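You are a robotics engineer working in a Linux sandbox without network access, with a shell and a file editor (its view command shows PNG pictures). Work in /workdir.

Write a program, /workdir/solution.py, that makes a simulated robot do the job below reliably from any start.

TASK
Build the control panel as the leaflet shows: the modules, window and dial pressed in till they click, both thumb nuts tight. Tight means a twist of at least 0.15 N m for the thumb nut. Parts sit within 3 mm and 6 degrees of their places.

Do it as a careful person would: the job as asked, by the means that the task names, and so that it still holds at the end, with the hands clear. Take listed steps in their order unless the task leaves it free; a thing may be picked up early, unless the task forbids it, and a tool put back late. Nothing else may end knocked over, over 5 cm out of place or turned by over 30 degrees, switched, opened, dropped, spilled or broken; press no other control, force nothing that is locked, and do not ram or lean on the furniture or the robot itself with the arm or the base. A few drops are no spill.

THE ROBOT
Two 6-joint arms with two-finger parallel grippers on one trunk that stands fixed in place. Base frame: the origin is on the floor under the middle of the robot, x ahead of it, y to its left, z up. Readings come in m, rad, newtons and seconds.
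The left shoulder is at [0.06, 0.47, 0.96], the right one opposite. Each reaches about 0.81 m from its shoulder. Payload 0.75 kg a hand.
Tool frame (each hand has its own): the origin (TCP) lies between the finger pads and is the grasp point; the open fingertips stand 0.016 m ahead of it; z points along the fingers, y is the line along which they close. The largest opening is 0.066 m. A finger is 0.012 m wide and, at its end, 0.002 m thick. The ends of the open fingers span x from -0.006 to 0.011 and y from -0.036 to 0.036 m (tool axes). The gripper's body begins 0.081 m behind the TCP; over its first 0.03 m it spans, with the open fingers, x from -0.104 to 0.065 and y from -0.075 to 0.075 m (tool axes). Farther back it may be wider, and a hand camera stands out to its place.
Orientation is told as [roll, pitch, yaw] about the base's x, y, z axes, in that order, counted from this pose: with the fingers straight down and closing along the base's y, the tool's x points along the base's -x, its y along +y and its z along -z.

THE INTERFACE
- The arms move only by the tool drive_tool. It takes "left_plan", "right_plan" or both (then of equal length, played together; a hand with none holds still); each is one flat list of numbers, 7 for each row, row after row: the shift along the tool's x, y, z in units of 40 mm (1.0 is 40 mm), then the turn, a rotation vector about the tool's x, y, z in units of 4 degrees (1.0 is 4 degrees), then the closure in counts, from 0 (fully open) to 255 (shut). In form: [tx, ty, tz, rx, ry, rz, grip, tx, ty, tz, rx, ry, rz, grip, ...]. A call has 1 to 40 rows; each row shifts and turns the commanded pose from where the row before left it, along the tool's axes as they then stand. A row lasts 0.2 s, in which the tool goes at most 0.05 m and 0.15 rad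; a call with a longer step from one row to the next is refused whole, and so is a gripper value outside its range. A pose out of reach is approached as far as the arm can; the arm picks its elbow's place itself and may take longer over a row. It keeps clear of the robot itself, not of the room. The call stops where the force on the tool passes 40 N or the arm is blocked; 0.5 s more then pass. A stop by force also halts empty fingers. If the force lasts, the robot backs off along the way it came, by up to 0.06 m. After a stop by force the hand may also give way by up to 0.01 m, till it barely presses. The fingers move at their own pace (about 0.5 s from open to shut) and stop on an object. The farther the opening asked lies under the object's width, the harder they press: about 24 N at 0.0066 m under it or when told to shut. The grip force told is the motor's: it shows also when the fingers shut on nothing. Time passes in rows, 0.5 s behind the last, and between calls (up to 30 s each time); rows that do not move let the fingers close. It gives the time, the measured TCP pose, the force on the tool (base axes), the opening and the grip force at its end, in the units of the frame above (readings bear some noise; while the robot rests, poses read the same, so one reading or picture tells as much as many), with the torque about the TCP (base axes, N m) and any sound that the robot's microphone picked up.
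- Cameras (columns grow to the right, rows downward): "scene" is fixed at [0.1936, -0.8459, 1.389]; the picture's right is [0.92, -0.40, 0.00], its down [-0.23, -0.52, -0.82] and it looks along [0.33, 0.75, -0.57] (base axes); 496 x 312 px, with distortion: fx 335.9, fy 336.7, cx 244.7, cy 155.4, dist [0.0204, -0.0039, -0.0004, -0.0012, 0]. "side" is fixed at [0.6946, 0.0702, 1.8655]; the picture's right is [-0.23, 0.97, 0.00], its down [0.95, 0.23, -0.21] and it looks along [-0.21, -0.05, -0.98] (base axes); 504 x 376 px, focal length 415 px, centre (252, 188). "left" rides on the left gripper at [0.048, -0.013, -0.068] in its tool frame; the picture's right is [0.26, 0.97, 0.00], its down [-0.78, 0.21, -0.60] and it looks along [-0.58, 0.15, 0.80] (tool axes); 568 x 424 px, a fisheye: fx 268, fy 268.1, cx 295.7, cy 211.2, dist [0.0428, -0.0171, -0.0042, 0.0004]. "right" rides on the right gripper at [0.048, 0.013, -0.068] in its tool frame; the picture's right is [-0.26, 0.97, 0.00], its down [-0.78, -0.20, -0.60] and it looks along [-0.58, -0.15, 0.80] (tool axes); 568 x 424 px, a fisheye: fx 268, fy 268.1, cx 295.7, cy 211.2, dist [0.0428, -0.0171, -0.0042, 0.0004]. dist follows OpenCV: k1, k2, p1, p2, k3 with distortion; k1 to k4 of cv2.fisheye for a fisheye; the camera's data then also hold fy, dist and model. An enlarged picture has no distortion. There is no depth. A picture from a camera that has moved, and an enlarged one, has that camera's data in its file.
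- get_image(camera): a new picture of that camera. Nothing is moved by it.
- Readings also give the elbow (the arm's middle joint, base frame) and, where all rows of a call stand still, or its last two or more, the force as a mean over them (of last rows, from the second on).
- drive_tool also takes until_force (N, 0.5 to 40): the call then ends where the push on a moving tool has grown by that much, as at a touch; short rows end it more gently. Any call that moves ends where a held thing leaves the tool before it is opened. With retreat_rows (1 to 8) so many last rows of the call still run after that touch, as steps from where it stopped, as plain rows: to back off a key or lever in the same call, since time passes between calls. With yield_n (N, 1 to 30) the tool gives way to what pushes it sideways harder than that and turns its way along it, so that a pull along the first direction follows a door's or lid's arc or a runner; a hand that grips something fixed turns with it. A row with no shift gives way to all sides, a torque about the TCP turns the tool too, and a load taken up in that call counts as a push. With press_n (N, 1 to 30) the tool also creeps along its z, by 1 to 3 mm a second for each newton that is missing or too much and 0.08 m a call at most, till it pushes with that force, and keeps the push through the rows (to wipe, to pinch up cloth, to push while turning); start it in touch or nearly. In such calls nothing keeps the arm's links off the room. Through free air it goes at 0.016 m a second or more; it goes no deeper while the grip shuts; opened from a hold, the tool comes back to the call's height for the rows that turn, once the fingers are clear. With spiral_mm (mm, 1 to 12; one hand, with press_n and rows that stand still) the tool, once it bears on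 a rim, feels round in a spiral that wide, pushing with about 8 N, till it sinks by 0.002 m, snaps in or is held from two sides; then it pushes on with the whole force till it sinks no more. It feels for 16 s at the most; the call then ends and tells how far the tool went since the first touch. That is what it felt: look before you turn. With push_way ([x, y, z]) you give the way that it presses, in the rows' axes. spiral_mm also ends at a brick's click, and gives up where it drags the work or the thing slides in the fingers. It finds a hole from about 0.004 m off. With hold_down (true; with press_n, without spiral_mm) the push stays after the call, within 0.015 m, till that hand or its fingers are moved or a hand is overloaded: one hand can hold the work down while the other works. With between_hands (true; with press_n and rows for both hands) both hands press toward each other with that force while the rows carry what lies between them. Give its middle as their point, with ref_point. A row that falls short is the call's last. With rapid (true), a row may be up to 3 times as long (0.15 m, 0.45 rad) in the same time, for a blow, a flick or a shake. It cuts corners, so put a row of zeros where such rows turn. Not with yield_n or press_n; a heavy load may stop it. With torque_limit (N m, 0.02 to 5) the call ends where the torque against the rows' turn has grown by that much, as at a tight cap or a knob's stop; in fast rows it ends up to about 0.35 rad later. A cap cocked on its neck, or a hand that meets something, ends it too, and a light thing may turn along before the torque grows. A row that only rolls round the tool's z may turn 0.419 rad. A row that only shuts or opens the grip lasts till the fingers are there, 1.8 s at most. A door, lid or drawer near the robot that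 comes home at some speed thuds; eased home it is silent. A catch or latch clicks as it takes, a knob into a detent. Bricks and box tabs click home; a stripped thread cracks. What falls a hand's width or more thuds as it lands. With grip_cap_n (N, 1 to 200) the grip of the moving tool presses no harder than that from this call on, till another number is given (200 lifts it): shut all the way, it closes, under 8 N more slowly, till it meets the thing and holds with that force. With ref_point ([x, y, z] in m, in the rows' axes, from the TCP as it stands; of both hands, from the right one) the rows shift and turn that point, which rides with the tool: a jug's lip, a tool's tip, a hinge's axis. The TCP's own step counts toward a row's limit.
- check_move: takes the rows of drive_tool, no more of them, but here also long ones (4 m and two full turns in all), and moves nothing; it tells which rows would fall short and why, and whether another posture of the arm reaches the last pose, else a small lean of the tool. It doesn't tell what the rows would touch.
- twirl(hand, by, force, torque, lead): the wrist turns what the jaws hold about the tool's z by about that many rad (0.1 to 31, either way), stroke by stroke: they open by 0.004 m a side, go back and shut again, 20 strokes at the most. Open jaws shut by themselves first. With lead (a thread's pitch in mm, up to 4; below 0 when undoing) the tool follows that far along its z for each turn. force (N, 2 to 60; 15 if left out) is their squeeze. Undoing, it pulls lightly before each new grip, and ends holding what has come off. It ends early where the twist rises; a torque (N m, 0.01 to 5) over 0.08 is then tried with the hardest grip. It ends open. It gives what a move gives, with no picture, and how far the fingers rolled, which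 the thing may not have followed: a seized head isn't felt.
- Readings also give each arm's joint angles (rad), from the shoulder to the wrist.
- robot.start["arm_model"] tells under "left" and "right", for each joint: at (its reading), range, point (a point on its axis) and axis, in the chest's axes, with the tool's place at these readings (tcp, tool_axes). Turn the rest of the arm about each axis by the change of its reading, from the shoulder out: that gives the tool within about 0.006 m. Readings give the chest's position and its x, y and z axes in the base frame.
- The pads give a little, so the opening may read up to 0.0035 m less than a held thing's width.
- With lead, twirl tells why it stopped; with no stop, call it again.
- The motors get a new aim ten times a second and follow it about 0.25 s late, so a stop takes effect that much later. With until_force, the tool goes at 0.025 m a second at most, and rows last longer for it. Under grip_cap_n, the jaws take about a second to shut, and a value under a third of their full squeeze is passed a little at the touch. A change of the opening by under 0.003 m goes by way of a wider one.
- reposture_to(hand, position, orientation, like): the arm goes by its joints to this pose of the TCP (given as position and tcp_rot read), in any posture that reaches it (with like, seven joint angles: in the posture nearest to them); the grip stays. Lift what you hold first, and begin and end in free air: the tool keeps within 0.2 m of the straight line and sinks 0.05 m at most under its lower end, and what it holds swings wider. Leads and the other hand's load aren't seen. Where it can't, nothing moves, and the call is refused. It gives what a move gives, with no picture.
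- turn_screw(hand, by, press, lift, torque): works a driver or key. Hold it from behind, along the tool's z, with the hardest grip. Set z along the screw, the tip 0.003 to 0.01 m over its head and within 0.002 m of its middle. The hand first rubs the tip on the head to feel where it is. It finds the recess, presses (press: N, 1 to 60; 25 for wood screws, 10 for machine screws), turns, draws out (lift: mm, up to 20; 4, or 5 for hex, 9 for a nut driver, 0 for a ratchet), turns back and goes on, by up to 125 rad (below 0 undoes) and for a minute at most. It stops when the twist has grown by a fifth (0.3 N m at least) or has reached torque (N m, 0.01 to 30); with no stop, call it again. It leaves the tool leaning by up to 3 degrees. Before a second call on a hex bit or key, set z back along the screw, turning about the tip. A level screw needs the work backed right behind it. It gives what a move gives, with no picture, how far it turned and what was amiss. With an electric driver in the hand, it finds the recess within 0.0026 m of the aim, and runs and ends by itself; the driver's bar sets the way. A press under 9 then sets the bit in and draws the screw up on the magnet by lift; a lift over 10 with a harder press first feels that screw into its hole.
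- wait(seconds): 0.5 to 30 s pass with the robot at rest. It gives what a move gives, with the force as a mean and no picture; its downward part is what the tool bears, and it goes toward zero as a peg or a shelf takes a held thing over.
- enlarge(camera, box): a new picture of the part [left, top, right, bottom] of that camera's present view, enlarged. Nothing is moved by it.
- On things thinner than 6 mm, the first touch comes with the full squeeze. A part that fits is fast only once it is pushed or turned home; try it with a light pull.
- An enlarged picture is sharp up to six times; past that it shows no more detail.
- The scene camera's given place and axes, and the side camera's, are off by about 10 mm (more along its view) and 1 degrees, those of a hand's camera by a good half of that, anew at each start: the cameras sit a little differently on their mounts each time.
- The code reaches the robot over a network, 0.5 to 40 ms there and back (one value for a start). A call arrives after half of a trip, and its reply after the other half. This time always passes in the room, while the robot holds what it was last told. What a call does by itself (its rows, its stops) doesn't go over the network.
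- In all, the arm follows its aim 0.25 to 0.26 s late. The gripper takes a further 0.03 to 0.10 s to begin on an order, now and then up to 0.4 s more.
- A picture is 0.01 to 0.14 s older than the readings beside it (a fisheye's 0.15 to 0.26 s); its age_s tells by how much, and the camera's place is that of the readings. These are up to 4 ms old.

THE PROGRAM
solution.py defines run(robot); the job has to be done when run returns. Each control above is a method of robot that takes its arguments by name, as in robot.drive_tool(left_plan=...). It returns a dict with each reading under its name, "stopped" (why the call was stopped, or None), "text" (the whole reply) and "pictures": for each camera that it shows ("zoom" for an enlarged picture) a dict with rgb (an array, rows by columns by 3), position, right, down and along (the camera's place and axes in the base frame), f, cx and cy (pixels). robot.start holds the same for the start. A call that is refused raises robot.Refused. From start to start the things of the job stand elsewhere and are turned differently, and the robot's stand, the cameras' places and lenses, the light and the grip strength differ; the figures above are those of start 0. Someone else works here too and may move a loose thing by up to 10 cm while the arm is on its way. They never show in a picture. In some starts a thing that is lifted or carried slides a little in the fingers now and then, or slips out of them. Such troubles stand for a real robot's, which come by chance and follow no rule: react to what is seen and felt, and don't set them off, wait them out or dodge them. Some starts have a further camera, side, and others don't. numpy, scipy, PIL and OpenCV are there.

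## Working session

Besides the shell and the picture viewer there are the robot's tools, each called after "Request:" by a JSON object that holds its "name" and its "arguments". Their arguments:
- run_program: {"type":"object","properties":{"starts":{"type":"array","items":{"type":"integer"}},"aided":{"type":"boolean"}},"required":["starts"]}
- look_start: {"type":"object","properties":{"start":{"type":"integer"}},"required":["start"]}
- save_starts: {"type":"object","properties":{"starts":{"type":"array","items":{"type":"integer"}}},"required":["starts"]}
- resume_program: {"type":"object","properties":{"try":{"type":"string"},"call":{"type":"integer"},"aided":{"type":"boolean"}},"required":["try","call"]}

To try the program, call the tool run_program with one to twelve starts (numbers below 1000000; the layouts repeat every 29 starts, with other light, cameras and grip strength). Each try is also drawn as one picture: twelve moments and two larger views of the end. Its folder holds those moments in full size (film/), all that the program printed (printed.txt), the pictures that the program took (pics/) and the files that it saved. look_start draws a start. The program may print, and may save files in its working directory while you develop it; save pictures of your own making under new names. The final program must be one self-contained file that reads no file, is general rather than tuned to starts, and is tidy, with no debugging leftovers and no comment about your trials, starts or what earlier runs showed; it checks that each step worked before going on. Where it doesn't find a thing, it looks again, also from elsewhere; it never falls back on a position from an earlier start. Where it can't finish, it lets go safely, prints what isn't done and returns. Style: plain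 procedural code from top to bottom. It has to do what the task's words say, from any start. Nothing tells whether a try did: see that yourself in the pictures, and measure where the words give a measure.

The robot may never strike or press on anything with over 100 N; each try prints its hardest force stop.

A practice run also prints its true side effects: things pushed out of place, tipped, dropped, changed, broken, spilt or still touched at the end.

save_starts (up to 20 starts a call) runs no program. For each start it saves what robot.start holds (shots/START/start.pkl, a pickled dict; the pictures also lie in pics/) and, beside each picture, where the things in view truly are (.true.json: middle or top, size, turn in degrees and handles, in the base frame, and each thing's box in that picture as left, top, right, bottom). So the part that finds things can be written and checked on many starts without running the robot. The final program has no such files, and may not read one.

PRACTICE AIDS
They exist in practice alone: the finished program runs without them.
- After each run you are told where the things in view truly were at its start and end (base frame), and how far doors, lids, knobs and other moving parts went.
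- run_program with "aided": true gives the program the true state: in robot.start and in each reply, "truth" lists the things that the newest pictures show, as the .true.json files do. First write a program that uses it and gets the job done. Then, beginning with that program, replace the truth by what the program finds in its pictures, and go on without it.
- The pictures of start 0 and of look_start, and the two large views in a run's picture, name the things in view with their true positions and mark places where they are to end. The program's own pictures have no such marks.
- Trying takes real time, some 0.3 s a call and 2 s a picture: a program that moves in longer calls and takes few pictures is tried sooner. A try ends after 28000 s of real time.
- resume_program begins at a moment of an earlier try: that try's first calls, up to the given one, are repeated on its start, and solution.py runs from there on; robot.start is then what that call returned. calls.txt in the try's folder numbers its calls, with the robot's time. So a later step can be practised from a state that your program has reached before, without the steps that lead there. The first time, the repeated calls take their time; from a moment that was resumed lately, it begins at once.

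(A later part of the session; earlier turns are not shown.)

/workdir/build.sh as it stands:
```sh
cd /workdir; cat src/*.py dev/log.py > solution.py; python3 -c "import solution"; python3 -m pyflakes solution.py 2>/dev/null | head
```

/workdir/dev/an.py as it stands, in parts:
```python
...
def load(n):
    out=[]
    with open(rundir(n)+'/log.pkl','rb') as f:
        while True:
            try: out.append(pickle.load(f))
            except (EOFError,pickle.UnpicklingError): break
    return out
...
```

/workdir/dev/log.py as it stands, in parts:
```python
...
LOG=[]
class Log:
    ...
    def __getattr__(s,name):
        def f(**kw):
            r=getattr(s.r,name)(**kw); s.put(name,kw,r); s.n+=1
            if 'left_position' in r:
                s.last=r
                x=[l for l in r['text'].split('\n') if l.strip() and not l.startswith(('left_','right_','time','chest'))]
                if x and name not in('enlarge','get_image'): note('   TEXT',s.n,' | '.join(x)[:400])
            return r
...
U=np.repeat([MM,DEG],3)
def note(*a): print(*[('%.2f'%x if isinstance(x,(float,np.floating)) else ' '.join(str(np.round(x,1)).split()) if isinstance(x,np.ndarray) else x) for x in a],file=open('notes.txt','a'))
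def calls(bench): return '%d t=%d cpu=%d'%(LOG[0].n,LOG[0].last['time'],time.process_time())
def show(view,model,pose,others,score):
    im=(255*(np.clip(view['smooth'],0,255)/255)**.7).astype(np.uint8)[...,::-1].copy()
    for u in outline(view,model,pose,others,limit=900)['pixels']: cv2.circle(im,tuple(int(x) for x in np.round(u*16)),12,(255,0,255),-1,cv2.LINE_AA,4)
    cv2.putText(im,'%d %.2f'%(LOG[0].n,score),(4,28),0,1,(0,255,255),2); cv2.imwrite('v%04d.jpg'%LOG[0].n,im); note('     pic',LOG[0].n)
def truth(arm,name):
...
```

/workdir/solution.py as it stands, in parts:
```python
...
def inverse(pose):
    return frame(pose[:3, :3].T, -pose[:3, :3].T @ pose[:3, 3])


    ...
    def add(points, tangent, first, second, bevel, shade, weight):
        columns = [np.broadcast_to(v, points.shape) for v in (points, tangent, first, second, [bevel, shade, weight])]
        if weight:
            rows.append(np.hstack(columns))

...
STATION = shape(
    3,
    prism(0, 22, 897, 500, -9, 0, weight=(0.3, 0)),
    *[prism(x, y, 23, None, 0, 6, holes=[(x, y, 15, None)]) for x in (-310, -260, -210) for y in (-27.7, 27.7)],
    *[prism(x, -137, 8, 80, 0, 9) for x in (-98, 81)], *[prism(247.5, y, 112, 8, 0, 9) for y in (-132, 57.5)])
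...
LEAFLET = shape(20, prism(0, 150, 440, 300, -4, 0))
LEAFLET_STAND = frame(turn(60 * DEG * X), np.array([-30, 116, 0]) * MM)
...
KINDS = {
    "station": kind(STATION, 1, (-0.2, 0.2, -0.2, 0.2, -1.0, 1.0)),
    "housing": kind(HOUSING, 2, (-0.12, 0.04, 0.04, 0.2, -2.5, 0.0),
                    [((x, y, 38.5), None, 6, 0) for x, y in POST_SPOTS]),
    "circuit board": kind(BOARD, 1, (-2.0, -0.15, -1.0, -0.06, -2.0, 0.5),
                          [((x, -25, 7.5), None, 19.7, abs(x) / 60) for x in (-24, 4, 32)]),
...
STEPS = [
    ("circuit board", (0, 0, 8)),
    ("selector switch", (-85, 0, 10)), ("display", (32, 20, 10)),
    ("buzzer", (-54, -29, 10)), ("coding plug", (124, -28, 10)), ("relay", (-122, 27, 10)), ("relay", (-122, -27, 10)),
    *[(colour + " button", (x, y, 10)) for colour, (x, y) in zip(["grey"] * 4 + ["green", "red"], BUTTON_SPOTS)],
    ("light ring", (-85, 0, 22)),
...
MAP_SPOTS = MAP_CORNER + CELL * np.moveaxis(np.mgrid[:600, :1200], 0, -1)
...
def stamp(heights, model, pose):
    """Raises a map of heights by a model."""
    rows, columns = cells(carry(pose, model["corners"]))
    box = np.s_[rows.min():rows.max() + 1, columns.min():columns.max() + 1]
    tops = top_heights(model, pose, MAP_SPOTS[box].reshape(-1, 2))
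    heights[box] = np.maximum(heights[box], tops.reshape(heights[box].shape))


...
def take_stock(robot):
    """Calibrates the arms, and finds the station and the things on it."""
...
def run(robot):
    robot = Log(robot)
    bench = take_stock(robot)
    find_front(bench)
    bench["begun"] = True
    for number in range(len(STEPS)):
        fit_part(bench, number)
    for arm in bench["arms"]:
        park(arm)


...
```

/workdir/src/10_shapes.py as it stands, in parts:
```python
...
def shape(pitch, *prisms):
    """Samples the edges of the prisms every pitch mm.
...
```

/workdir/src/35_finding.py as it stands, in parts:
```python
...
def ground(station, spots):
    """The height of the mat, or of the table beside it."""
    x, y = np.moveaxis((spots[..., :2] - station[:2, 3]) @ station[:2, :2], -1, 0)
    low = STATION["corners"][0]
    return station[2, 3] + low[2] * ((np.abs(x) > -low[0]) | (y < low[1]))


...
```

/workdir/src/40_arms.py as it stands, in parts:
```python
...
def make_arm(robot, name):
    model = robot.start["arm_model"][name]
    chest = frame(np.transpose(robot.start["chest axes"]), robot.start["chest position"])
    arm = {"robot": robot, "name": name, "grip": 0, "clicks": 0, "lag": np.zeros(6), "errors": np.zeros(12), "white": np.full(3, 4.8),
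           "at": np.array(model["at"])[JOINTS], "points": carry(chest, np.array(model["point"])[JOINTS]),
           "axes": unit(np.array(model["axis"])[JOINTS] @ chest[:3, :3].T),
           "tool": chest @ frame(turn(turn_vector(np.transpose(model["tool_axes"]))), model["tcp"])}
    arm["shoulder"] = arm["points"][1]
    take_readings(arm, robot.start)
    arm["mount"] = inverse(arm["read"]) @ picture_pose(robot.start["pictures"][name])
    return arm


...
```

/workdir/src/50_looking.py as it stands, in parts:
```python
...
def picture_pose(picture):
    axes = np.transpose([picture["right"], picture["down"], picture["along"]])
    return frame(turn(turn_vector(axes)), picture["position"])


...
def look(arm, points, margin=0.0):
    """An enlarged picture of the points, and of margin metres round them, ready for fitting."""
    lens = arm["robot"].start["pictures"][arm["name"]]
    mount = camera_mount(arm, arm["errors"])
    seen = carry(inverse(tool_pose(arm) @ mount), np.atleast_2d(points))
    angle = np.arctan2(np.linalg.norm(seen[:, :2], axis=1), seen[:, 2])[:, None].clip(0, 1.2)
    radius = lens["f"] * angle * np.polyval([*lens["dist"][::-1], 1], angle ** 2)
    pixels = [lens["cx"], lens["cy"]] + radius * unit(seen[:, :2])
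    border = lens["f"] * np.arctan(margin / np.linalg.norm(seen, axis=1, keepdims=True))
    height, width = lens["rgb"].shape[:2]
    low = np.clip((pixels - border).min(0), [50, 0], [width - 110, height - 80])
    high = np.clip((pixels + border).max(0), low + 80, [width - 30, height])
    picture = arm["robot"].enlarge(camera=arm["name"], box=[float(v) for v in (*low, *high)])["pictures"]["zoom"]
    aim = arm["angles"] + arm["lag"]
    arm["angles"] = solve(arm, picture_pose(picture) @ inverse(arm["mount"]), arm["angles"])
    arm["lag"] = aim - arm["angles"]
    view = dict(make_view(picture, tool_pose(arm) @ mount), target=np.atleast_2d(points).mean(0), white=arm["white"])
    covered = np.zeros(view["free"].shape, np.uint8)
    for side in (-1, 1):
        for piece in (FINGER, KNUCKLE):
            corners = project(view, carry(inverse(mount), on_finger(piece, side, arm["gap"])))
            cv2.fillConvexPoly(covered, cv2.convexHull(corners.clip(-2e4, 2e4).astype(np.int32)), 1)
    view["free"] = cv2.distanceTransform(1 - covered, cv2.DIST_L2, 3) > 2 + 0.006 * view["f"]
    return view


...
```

Request:
{"name": "run_program", "arguments": {"starts": [3], "aided": true}}

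```text
start 3: the program crashed; ended at 95 s after 61 calls; force stops 0; side effects: none; picture: runs/016_start3/film.png
truly, at the start (base frame, m): panel housing middle [0.527, 0.202, 0.771], turned -90.0 degrees; circuit board middle [0.392, 0.206, 0.767], turned -90.0 degrees; grey push button middle [0.313, 0.589, 0.764], turned -159.0 degrees; grey push button middle [0.306, 0.548, 0.764], turned -28.0 degrees; grey push button middle [0.31, 0.372, 0.764], turned 176.0 degrees; grey push button middle [0.55, 0.624, 0.764], turned -59.0 degrees; green push button middle [0.606, 0.376, 0.764], turned -121.0 degrees; red push button middle [0.334, 0.509, 0.764], turned -179.0 degrees; light ring middle [0.575, 0.539, 0.754], turned -87.0 degrees; fascia middle [0.494, -0.046, 0.764], turned 0.0 degrees; display module middle [0.429, 0.621, 0.758], turned 82.0 degrees; selector switch middle [0.398, 0.525, 0.767], turned 101.0 degrees; relay middle [0.617, 0.201, 0.757], turned 49.0 degrees; relay middle [0.545, 0.435, 0.757], turned -136.0 degrees; coding plug middle [0.454, 0.402, 0.757], turned 165.0 degrees; buzzer middle [0.311, 0.416, 0.756], turned 149.0 degrees
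truly, at the end (base frame, m): panel housing middle [0.527, 0.202, 0.771], turned -90.0 degrees; circuit board middle [0.392, 0.206, 0.767], turned -90.0 degrees; grey push button middle [0.313, 0.589, 0.764], turned -159.0 degrees; grey push button middle [0.306, 0.548, 0.764], turned -28.0 degrees; grey push button middle [0.31, 0.372, 0.764], turned 176.0 degrees; grey push button middle [0.55, 0.624, 0.764], turned -59.0 degrees; green push button middle [0.606, 0.376, 0.764], turned -121.0 degrees; red push button middle [0.334, 0.509, 0.764], turned -179.0 degrees; light ring middle [0.575, 0.539, 0.754], turned -87.0 degrees; fascia middle [0.494, -0.046, 0.764], turned 0.0 degrees; display module middle [0.429, 0.621, 0.758], turned 82.0 degrees; selector switch middle [0.398, 0.525, 0.767], turned 101.0 degrees; relay middle [0.617, 0.201, 0.757], turned 49.0 degrees; relay middle [0.545, 0.435, 0.757], turned -136.0 degrees; coding plug middle [0.454, 0.402, 0.757], turned 165.0 degrees; buzzer middle [0.311, 0.416, 0.756], turned 149.0 degrees
Traceback (most recent call last):
  File "solution.py", line 1795, in run
    bench = take_stock(robot)
  File "solution.py", line 1298, in take_stock
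    search(bench, views, [t for t in bench["things"] if t["pose"] is None and is_large(t) == large])
    ~~~~~~^^^^^^^^^^^^^^^^^^^^^^^^^^^^^^^^^^^^^^^^^^^^^^^^^^^^^^^^^^^^^^^^^^^^^^^^^^^^^^^^^^^^^^^^^^
  File "solution.py", line 1267, in search
    support, pose = (1, guess) if is_large(thing) else identify(views, thing, guess, neighbours(bench, thing, guess))
                                                       ~~~~~~~~^^^^^^^^^^^^^^^^^^^^^^^^^^^^^^^^^^^^^^^^^^^^^^^^^^^^^^
  File "solution.py", line 601, in identify
    if found["views"]:
       ~~~~~^^^^^^^^^
KeyError: 'views'
```

```bash
cd /workdir && sed -i 's/if found\["views"\]:/if found["share"]:/' src/35_finding.py && python3 - <<'E'
s=open('dev/log.py').read()
s=s.replace('''def calls(bench): return''','''def calls(bench):
    b=dict(bench,fixtures=None,arms=[dict(a,robot=None) for a in bench['arms']],things=[{k:v for k,v in t.items() if k not in KINDS[t['name']]} for t in bench['things']])
    pickle.dump(b,open('state%04d.pkl'%LOG[0].n,'wb'))
    return''')
s+='''def resume(robot,blob,n,aided):
    import base64
    b=pickle.loads(base64.b64decode(blob)); robot.n=n
    if aided: robot.start=dict(robot.start,truth=[],pictures={})
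    for a in b['arms']: a['robot']=robot
    b['things']=[dict(KINDS[t['name']],**t) for t in b['things']]; K=b['station']
    F=b['fixtures']=ground(K,MAP_SPOTS).astype(np.float32); stamp(F,STATION,K); stamp(F,LEAFLET,K@LEAFLET_STAND); robot.last={'time':0}
    return b
'''
open('dev/log.py','w').write(s)
s=open('src/40_arms.py').read().replace('''    arm["mount"] = inverse(arm["read"]) @ picture_pose(robot.start["pictures"][name])
''','''    arm["lens"] = robot.start["pictures"][name]
    arm["mount"] = inverse(arm["read"]) @ picture_pose(arm["lens"])
''');open('src/40_arms.py','w').write(s)
s=open('src/50_looking.py').read().replace('''lens = arm["robot"].start["pictures"][arm["name"]]''','''lens = arm["lens"]''');open('src/50_looking.py','w').write(s)
E
cat > res.py <<'E'
# usage: res.py RUN START CALL  -> solution.py that resumes there
import sys,pickle,base64,glob,numpy as np,os
os.system('sh /workdir/build.sh')
r,s,n=map(int,sys.argv[1:4]); b=pickle.load(open('/workdir/runs/%03d_start%d/state%04d.pkl'%(r,s,n),'rb'))
for a in b['arms']: a['lens']=dict(a['lens'],rgb=np.zeros((424,568,0)))
k=sum(t['seat'] is not None for t in b['things'])-1
t=open('/workdir/solution.py').read()
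a=t.index('    bench = take_stock(robot)\n'); e=t.index('    bench["begun"] = True')
t=t[:a]+'    bench = resume(robot,%r,%d,%r)\n'%(base64.b64encode(pickle.dumps(b)),n,len(sys.argv)<5)+t[e:].replace('for number in range(len(STEPS))','for number in range(%d,len(STEPS))'%k)
open('/workdir/solution.py','w').write(t)
E
cat > dev/lint.py <<'E'
import ast,builtins,sys,symtable
src=open('/workdir/solution.py').read(); top=symtable.symtable(src,'s','exec'); G={s.get_name() for s in top.get_symbols() if s.is_assigned() or s.is_imported() or s.is_namespace()}|set(dir(builtins)); used={s.get_name() for s in top.get_symbols() if s.is_referenced()}
def w(t):
    for s in t.get_symbols():
        if s.is_global() and s.is_referenced():
            used.add(s.get_name())
            if s.get_name() not in G: print('undefined',s.get_name(),'in',t.get_name())
    for c in t.get_children(): w(c)
w(top)
if len(sys.argv)>1: print('unused',[g for g in G-used-set(dir(builtins))])
E
sed -i 's#python3 -m pyflakes.*#python3 dev/lint.py#' build.sh; sh build.sh
```

```text
(no output)
```

Request:
{"name": "run_program", "arguments": {"starts": [3], "aided": true}}

```text
start 3: the program crashed; ended at 349 s after 227 calls; force stops 1, the hardest at 41 N; side effects: none; picture: runs/017_start3/film.png
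truly, at the start (base frame, m): panel housing middle [0.527, 0.202, 0.771], turned -90.0 degrees; circuit board middle [0.392, 0.206, 0.767], turned -90.0 degrees; grey push button middle [0.313, 0.589, 0.764], turned -159.0 degrees; grey push button middle [0.306, 0.548, 0.764], turned -28.0 degrees; grey push button middle [0.31, 0.372, 0.764], turned 176.0 degrees; grey push button middle [0.55, 0.624, 0.764], turned -59.0 degrees; green push button middle [0.606, 0.376, 0.764], turned -121.0 degrees; red push button middle [0.334, 0.509, 0.764], turned -179.0 degrees; light ring middle [0.575, 0.539, 0.754], turned -87.0 degrees; fascia middle [0.494, -0.046, 0.764], turned 0.0 degrees; display module middle [0.429, 0.621, 0.758], turned 82.0 degrees; selector switch middle [0.398, 0.525, 0.767], turned 101.0 degrees; relay middle [0.617, 0.201, 0.757], turned 49.0 degrees; relay middle [0.545, 0.435, 0.757], turned -136.0 degrees; coding plug middle [0.454, 0.402, 0.757], turned 165.0 degrees; buzzer middle [0.311, 0.416, 0.756], turned 149.0 degrees
truly, at the end (base frame, m): panel housing middle [0.536, 0.182, 0.771], turned -93.0 degrees; circuit board middle [0.526, 0.226, 0.793], turned -94.0 degrees; grey push button middle [0.313, 0.589, 0.764], turned -159.0 degrees; grey push button middle [0.306, 0.548, 0.764], turned -28.0 degrees; grey push button middle [0.31, 0.372, 0.764], turned 176.0 degrees; grey push button middle [0.55, 0.624, 0.764], turned -59.0 degrees; green push button middle [0.606, 0.376, 0.764], turned -121.0 degrees; red push button middle [0.334, 0.509, 0.764], turned -179.0 degrees; light ring middle [0.575, 0.539, 0.754], turned -87.0 degrees; fascia middle [0.494, -0.046, 0.764], turned 0.0 degrees; display module middle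 [0.429, 0.621, 0.758], turned 82.0 degrees; selector switch middle [0.398, 0.525, 0.767], turned 101.0 degrees; relay middle [0.617, 0.201, 0.757], turned 49.0 degrees; relay middle [0.545, 0.435, 0.757], turned -136.0 degrees; coding plug middle [0.454, 0.402, 0.757], turned 165.0 degrees; buzzer middle [0.311, 0.416, 0.756], turned 149.0 degrees
Traceback (most recent call last):
  File "solution.py", line 1800, in run
    fit_part(bench, number)
    ~~~~~~~~^^^^^^^^^^^^^^^
  File "solution.py", line 1791, in fit_part
    raise LookupError(f"the {name} doesn't get into its seat")
LookupError: the circuit board doesn't get into its seat
```

```bash
cd /workdir && cat > v.py <<'E'
# v.py RUN START n1 n2 ... : contact sheet of overlays
import sys,cv2,numpy as np
r,s=map(int,sys.argv[1:3]); ims=[]; S=330
for a in sys.argv[3:]:
    if a[0]=='S': S=int(a[1:]); continue
    if a[0]=='s': s=int(a[1:]); continue
    if a[0]=='r': r=int(a[1:]); continue
    im=cv2.imread('/workdir/runs/%03d_start%d/v%04d.jpg'%(r,s,int(a))); k=S/max(im.shape[:2]); im=cv2.resize(im,(int(im.shape[1]*k),int(im.shape[0]*k)),interpolation=cv2.INTER_AREA); ims.append(np.pad(im,((0,S-im.shape[0]),(0,S-im.shape[1]),(0,0))))
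c=min(len(ims),1400//S); ims+=[ims[0]*0]*(-len(ims)%c); cv2.imwrite('/workdir/tmp/a.png',np.vstack([np.hstack(ims[i:i+c]) for i in range(0,len(ims),c)]))
E
python3 - <<'E'
s=open('/workdir/dev/log.py').read().replace("; note('     pic',LOG[0].n)","").replace("def note(*a): print(*[","def note(*a): print(LOG[0].n,*[").replace("note('   TEXT',s.n,","note('   TEXT',")
open('/workdir/dev/log.py','w').write(s)
E
head -60 runs/017_start3/notes.txt | tr '\n' '~' | sed 's/~ *pic/ #/g' | tr '~' '\n' | cut -c1-200
```

```text
   TEXT 1 left joints allow a turn about the tool's z of: [2.967, -2.967]
   TEXT 2 right joints allow a turn about the tool's z of: [2.094, -3.84]
   TEXT 5 right joints allow a turn about the tool's z of: [2.967, -2.967]
   TEXT 7 right joints allow a turn about the tool's z of: [2.269, -3.84]
   TEXT 9 right joints allow a turn about the tool's z of: [1.222, -4.712]
   TEXT 11 right joints allow a turn about the tool's z of: [0.698, -5.411]
   TEXT 13 right joints allow a turn about the tool's z of: [2.618, -3.491]
   TEXT 15 right joints allow a turn about the tool's z of: [3.665, -2.269]
   TEXT 17 right joints allow a turn about the tool's z of: [4.538, -1.396]
   TEXT 19 right joints allow a turn about the tool's z of: [2.967, -2.967]
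   TEXT 20 left joints allow a turn about the tool's z of: [3.84, -2.094]
   TEXT 23 left joints allow a turn about the tool's z of: [2.967, -2.967]
   TEXT 25 left joints allow a turn about the tool's z of: [3.84, -2.094]
   TEXT 27 left joints allow a turn about the tool's z of: [4.712, -1.396]
   TEXT 29 left joints allow a turn about the tool's z of: [5.411, -0.698]
   TEXT 31 left joints allow a turn about the tool's z of: [2.967, -2.967]
   TEXT 33 left joints allow a turn about the tool's z of: [2.269, -3.665]
   TEXT 35 left joints allow a turn about the tool's z of: [1.396, -4.538]
   TEXT 37 left joints allow a turn about the tool's z of: [3.84, -2.094]
   TEXT 39 left joints allow a turn about the tool's z of: [3.665, -2.443]
   TEXT 41 left joints allow a turn about the tool's z of: [3.491, -2.443]
   TEXT 43 left joints allow a turn about the tool's z of: [3.316, -2.618]
   TEXT 45 left joints allow a turn about the tool's z of: [2.967, -2.967]
   TEXT 47 left joints allow a turn about the tool's z of: [2.967, -2.967]
   TEXT 49 left joints allow a turn about the tool's z of: [2.443, -3.665]
   TEXT 51 left joints allow a turn about the tool's z of: [2.618, -3.316]
   TEXT 53 left joints allow a turn about the tool's z of: [2.967, -2.967]
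   TEXT 54 right joints allow a turn about the tool's z of: [2.094, -3.84]
   TEXT 56 right joints allow a turn about the tool's z of: [2.269, -3.665]
   TEXT 58 right joints allow a turn about the tool's z of: [2.443, -3.665]
   TEXT 60 right joints allow a turn about the tool's z of: [2.618, -3.491]
arm [ 0.6 0.2 -0.1 0.9 -2.9 2.2] [-2.5 0.8 1.9 0.6 -0.2 -0.1] [135.9 143.5 134.8]
arm [ 1. 0.1 0.4 -4.4 -0.4 2.2] [-0.6 3.9 1. 0.1 0.5 0.1] [110.7 121.6 113.5]
 search housing 2.39 [530.8 210.1 770.2]
 search fascia 2.35 [504.8 -37.9 754.2]
 search light ring 3.14 [571.7 545.9 751.9]
 search coding plug 2.78 [453.1 407.2 755.1]
 search relay 2.77 [544.3 441.4 751.6]
 search window 2.74 [ 440.2 -235. 759.6]
 search red button 2.74 [331.2 513.1 762.1]
 search relay 2.73 [618.3 209.4 755.5]
 search thumb nut 2.72 [317. -6.5 754.7]
 search display 2.71 [424.7 626.4 757.8]
 search dial 2.69 [ 565. -133.2 757.2]
 search selector switch 2.67 [395.1 530. 765.6]
 search green button 2.57 [604.9 383.7 762. ]
 search grey button 2.54 [308.8 376.8 761.5]
 search grey button 2.54 [311.6 592.8 762.6]
 search grey button 2.52 [305.4 551.2 762.2]
 search grey button 2.51 [547. 629.7 762.5]
 search thumb nut 2.38 [ 566.9 -220.4 754.6]
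 search buzzer 2.27 [308.5 422.4 754.2]
   TEXT 62 right joints allow a turn about the tool's z of: [3.142, -2.967]
   TEXT 63 left joints allow a turn about the tool's z of: [2.967, -2.967]
 examine housing left 0.76 [-4.1 -1.3 -0.1] tilt 0.71 foot -1.76 # 64
   TEXT 65 left joints allow a turn about the tool's z of: [4.189, -1.745]
 examine housing left 0.85 [-3.2 -0.8 -1.1] tilt 0.85 foot -2.88 # 66
   TEXT 67 left joints allow a turn about the tool's z of: [2.967, -2.967]
```

```bash
cd /workdir && sed -i "s/('left_','right_','time','chest'))\]/('left_','right_','time','chest','left joints','right joints'))]/" dev/log.py; tail -n +61 runs/017_start3/notes.txt | grep -v "joints allow a turn about the tool's z of: [^|]*$" | head -60| tr '\n' '~' | sed 's/~ *pic/ #/g' | tr '~' '\n' | cut -c1-300
```

```text
 label 0.85
STEP 0 circuit board 0 call 68 t=137 cpu=61
 examine circuit board left 0.95 [-0.4 0. 0.1] tilt 0.54 foot 8.00 # 70
 plan left 0.07 lean 0.54 width 19.70 stretch 406.51
 hover 0.90 [-0.8 -0.4 0.4 -0.3 0.4 -0.2] # 72
  approach 0 [-1.8 -0.7 -6.1 -0.3 0.1 -0.2]
  approach 1 [ 1.5 -2. -6.4 0.2 0.4 0.2]
  approach 2 [-3.6 2.4 -6.4 0.5 0.8 0.2]
  approach 3 [-2.4 1.2 -6.1 0.3 0.5 0.2]
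   TEXT 77 left joints allow a turn about the tool's z of: [3.142, -2.793] | stops so far: 1, the hardest at 41 N | stopped in row 4 (left hand): the force on the tool passed its limit at 41 N (the readings are from after the stop); the commanded pose is now the measured one
TROUBLE stopped in row 4 (left hand): the force on the tool passed its limit at 41 N (the readings are from after the stop); the commanded pose is now the mea
   TEXT 78 left joints allow a turn about the tool's z of: [3.142, -2.793] | stops so far: 1, the hardest at 41 N
   TEXT 79 left joints allow a turn about the tool's z of: [3.142, -2.793] | stops so far: 1, the hardest at 41 N
STEP 0 circuit board 1 call 79 t=151 cpu=62
   TEXT 80 left joints allow a turn about the tool's z of: [2.967, -2.967] | stops so far: 1, the hardest at 41 N
 examine circuit board left 0.95 [ 3.5 -2.4 -0.7] tilt 0.48 foot 7.81 # 81
 plan left 0.21 lean 0.48 width 19.70 stretch 409.91
   TEXT 82 left joints allow a turn about the tool's z of: [2.443, -3.665] | stops so far: 1, the hardest at 41 N
 hover 0.93 [-0.7 0.6 0.3 -0.1 0.2 -0. ] # 83
   TEXT 84 left joints allow a turn about the tool's z of: [2.443, -3.665] | stops so far: 1, the hardest at 41 N
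  approach 0 [-1.2 1.1 0.5 0.5 0.2 -0. ]
   TEXT 85 left joints allow a turn about the tool's z of: [2.443, -3.665] | stops so far: 1, the hardest at 41 N
 gap 18.50 19.70
   TEXT 86 left joints allow a turn about the tool's z of: [2.443, -3.665] | stops so far: 1, the hardest at 41 N
   TEXT 87 left joints allow a turn about the tool's z of: [2.443, -3.665] | stops so far: 1, the hardest at 41 N
   TEXT 88 left joints allow a turn about the tool's z of: [2.443, -3.665] | stops so far: 1, the hardest at 41 N
 hold 0.88 [ 0.7 0. -1.4 0. 0.6 0.2] # 89
 seat cost 0.21 detour 2.65
   TEXT 90 left joints allow a turn about the tool's z of: [2.269, -3.84] | stops so far: 1, the hardest at 41 N
 hold 0.88 [-0. 0.1 0.2 0. 0.1 0. ] # 91
 panel 0.98 [3.3 0.8 0. 0. 0.1 0.6] # 92
   TEXT 93 left joints allow a turn about the tool's z of: [2.269, -3.84] | stops so far: 1, the hardest at 41 N
  approach 0 [ 2.2 -0. 3.6 0.1 -0.4 0.1]
   TEXT 94 left joints allow a turn about the tool's z of: [2.269, -3.84] | stops so far: 1, the hardest at 41 N
  approach 1 [ 0.2 -0. -0.5 0. 0. -0.1]
   TEXT 95 left joints allow a turn about the tool's z of: [2.269, -3.84] | stops so far: 1, the hardest at 41 N
 peg 0 21.95 [-0.5 0.6 22. -0.1 -0.1 0.2]
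   TEXT 96 left joints allow a turn about the tool's z of: [2.269, -3.84] | stops so far: 1, the hardest at 41 N
 peg 1.50 13.31 [-2.4 3.1 13.3 0.2 0.6 0.6]
   TEXT 97 left joints allow a turn about the tool's z of: [2.269, -3.84] | stops so far: 1, the hardest at 41 N
 down 11.07 [-1.2 3. 11.1 0.2 0.3 0.8]
   TRUE circuit board [1. 2.] foot 7.00 yaw -1.00 tilt 5 housing [0.527, 0.205] -91.00
   TEXT 99 left joints allow a turn about the tool's z of: [2.269, -3.84] | stops so far: 1, the hardest at 41 N
   TEXT 100 left joints allow a turn about the tool's z of: [2.269, -3.84] | stops so far: 1, the hardest at 41 N
   TEXT 101 left joints allow a turn about the tool's z of: [2.269, -3.84] | stops so far: 1, the hardest at 41 N
   TEXT 102 left joints allow a turn about the tool's z of: [2.269, -3.84] | stops so far: 1, the hardest at 41 N
   TRUE circuit board [0.9 2. ] foot 6.00 yaw 0.00 tilt 5 housing [0.528, 0.204] -92.00
STEP 0 circuit board 2 call 103 t=179 cpu=64
   TEXT 104 left joints allow a turn about the tool's z of: [2.967, -2.967] | stops so far: 1, the hardest at 41 N
 examine circuit board left 0.94 [ 0.3 -3.1 0.9] tilt 4.78 foot 6.51 # 105
 seated? [-1.7 0.4 12.4 5. 2.2 -3.2]
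 plan left 0.25 lean 4.78 width 19.70 stretch 532.73
```

```bash
cd /workdir && cat dev/e5.py dev/e6.py | cut -c1-260; ls runs
```

```text
def run(robot):
    robot=Log(robot); rng=np.random.default_rng(0)
    for h,s in (('right',-1),('left',1)):
        arm=make_arm(robot,h); take_readings(arm,robot.last)
        if h=='right':
            o=make_arm(robot,'left'); move(o,posed(o,np.array([.35,.45,1.]),0*Z,0))
        for k in range(12):
            tilt=rng.uniform(0,25)*DEG; r=rng.uniform(.53,.59)+.2*np.sin(tilt); d=np.array([.7,-s*.714,0])
            P=posed(arm,arm['shoulder']+r*d-.12*Z,np.cross(-Z,d)*tilt,rng.uniform(-1,1))
            move(arm,shifted(P,[0,0,.05]))
            move(arm,P,pace=.6,rest=1); mode='ACD'[k%3]; print(h,mode,round(r,3),round(tilt/DEG))
            for i in range(6):
                e=difference(P,tool_pose(arm)); q=solve(arm,P,arm['angles']); dq=q-arm['angles']; print('   ',e/U,dq*1e3,arm['lag']*1e3)
                if i==5: break
                if mode=='A': drive(arm,[q+arm['lag']],1)
                if mode=='C':
                    lag=arm['lag'] if i else np.array([4,4,-9,-4,-6,6])*1e-3
                    drive(arm,[q+lag+np.array([-14,-48,36,16,24,-22])*1e-3]*2+[q+lag],1)
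                if mode=='D':
                    big=np.abs(dq)>np.array([.7,1,1.5,2,2,5])*1e-3
                    lag=np.where(big&(dq>0),np.maximum(arm['lag'],LAG[1]),np.where(big&(dq<0),np.minimum(arm['lag'],LAG[0]),arm['lag']))
                    drive(arm,[q+lag],1)
            a=tool_pose(arm); q=solve(arm,shifted(a,-.005*Z),arm['angles']); drive(arm,[q+arm['lag']],1); print('    down',difference(tool_pose(arm),a)/U)
        move(arm,posed(arm,np.array([.35,s*.45,1.]),0*Z,0))
def raw(arm,qs,rest=0):
    r=drive(arm,qs,rest); arm['lag']=qs[-1]-arm['angles']; return r
def run(robot):
    robot=Log(robot); rng=np.random.default_rng(0)
    o=make_arm(robot,'left'); move(o,posed(o,np.array([.35,.45,1.]),0*Z,0))
    arm=make_arm(robot,'right'); s=-1
    tilt=15*DEG; r=.56+.2*np.sin(tilt); d=np.array([.7,-s*.714,0])
    P=posed(arm,arm['shoulder']+r*d-.11*Z,np.cross(-Z,d)*tilt,0)
    q=solve(arm,P,solve(arm,P,arm['angles'])); raw(arm,list(np.linspace(arm['angles'],q,10)[1:]),2); print(q)
    def show(t,c): print(t,np.round((c-q)*1e3).astype(int),np.round((arm['angles']-q)*1e3,1),np.round((np.array(robot.last['right_joint angles'])[JOINTS]-q)*1e3).astype(int),np.round(difference(tool_pose(arm),P)[:3]*1e3,1),robot.last['right_ft_force'])
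    show('0',q)
    for i in range(3): take_readings(arm,robot.wait(seconds=3)); arm['lag']=q-arm['angles']; show('w',q)
    for j,st in ((0,2),(1,6),(2,6),(3,3),(4,3)):
        for k in list(range(1,7))+list(range(5,-9,-1))+list(range(-7,1)):
            c=q.copy(); c[j]+=k*st*1e-3; raw(arm,[c]); show('j%d'%(j+1),c)
003_start0
004_start0
005_start0
005_start1
005_start2
005_start3
006_start16
006_start20
006_start21
007_start0
008_start0
008_start10
008_start7
009_start0
010_start0
011_start0
012_start0
013_start0
014_start0
014_start3
015_start1
015_start10
015_start12
015_start16
015_start2
015_start20
015_start21
015_start25
015_start27
015_start4
015_start7
015_start9
016_start3
017_start3
```

```bash
cd /workdir && wc -l src/*.py && cat build.sh
```

```text
   63 src/00_head.py
  132 src/10_shapes.py
  121 src/20_parts.py
  166 src/30_vision.py
  156 src/35_finding.py
  140 src/40_arms.py
  203 src/45_planning.py
  180 src/50_looking.py
  273 src/60_knowing.py
  268 src/70_handling.py
  100 src/80_job.py
 1802 total
cd /workdir; cat src/*.py dev/log.py > solution.py; python3 -c "import solution"; python3 dev/lint.py
```

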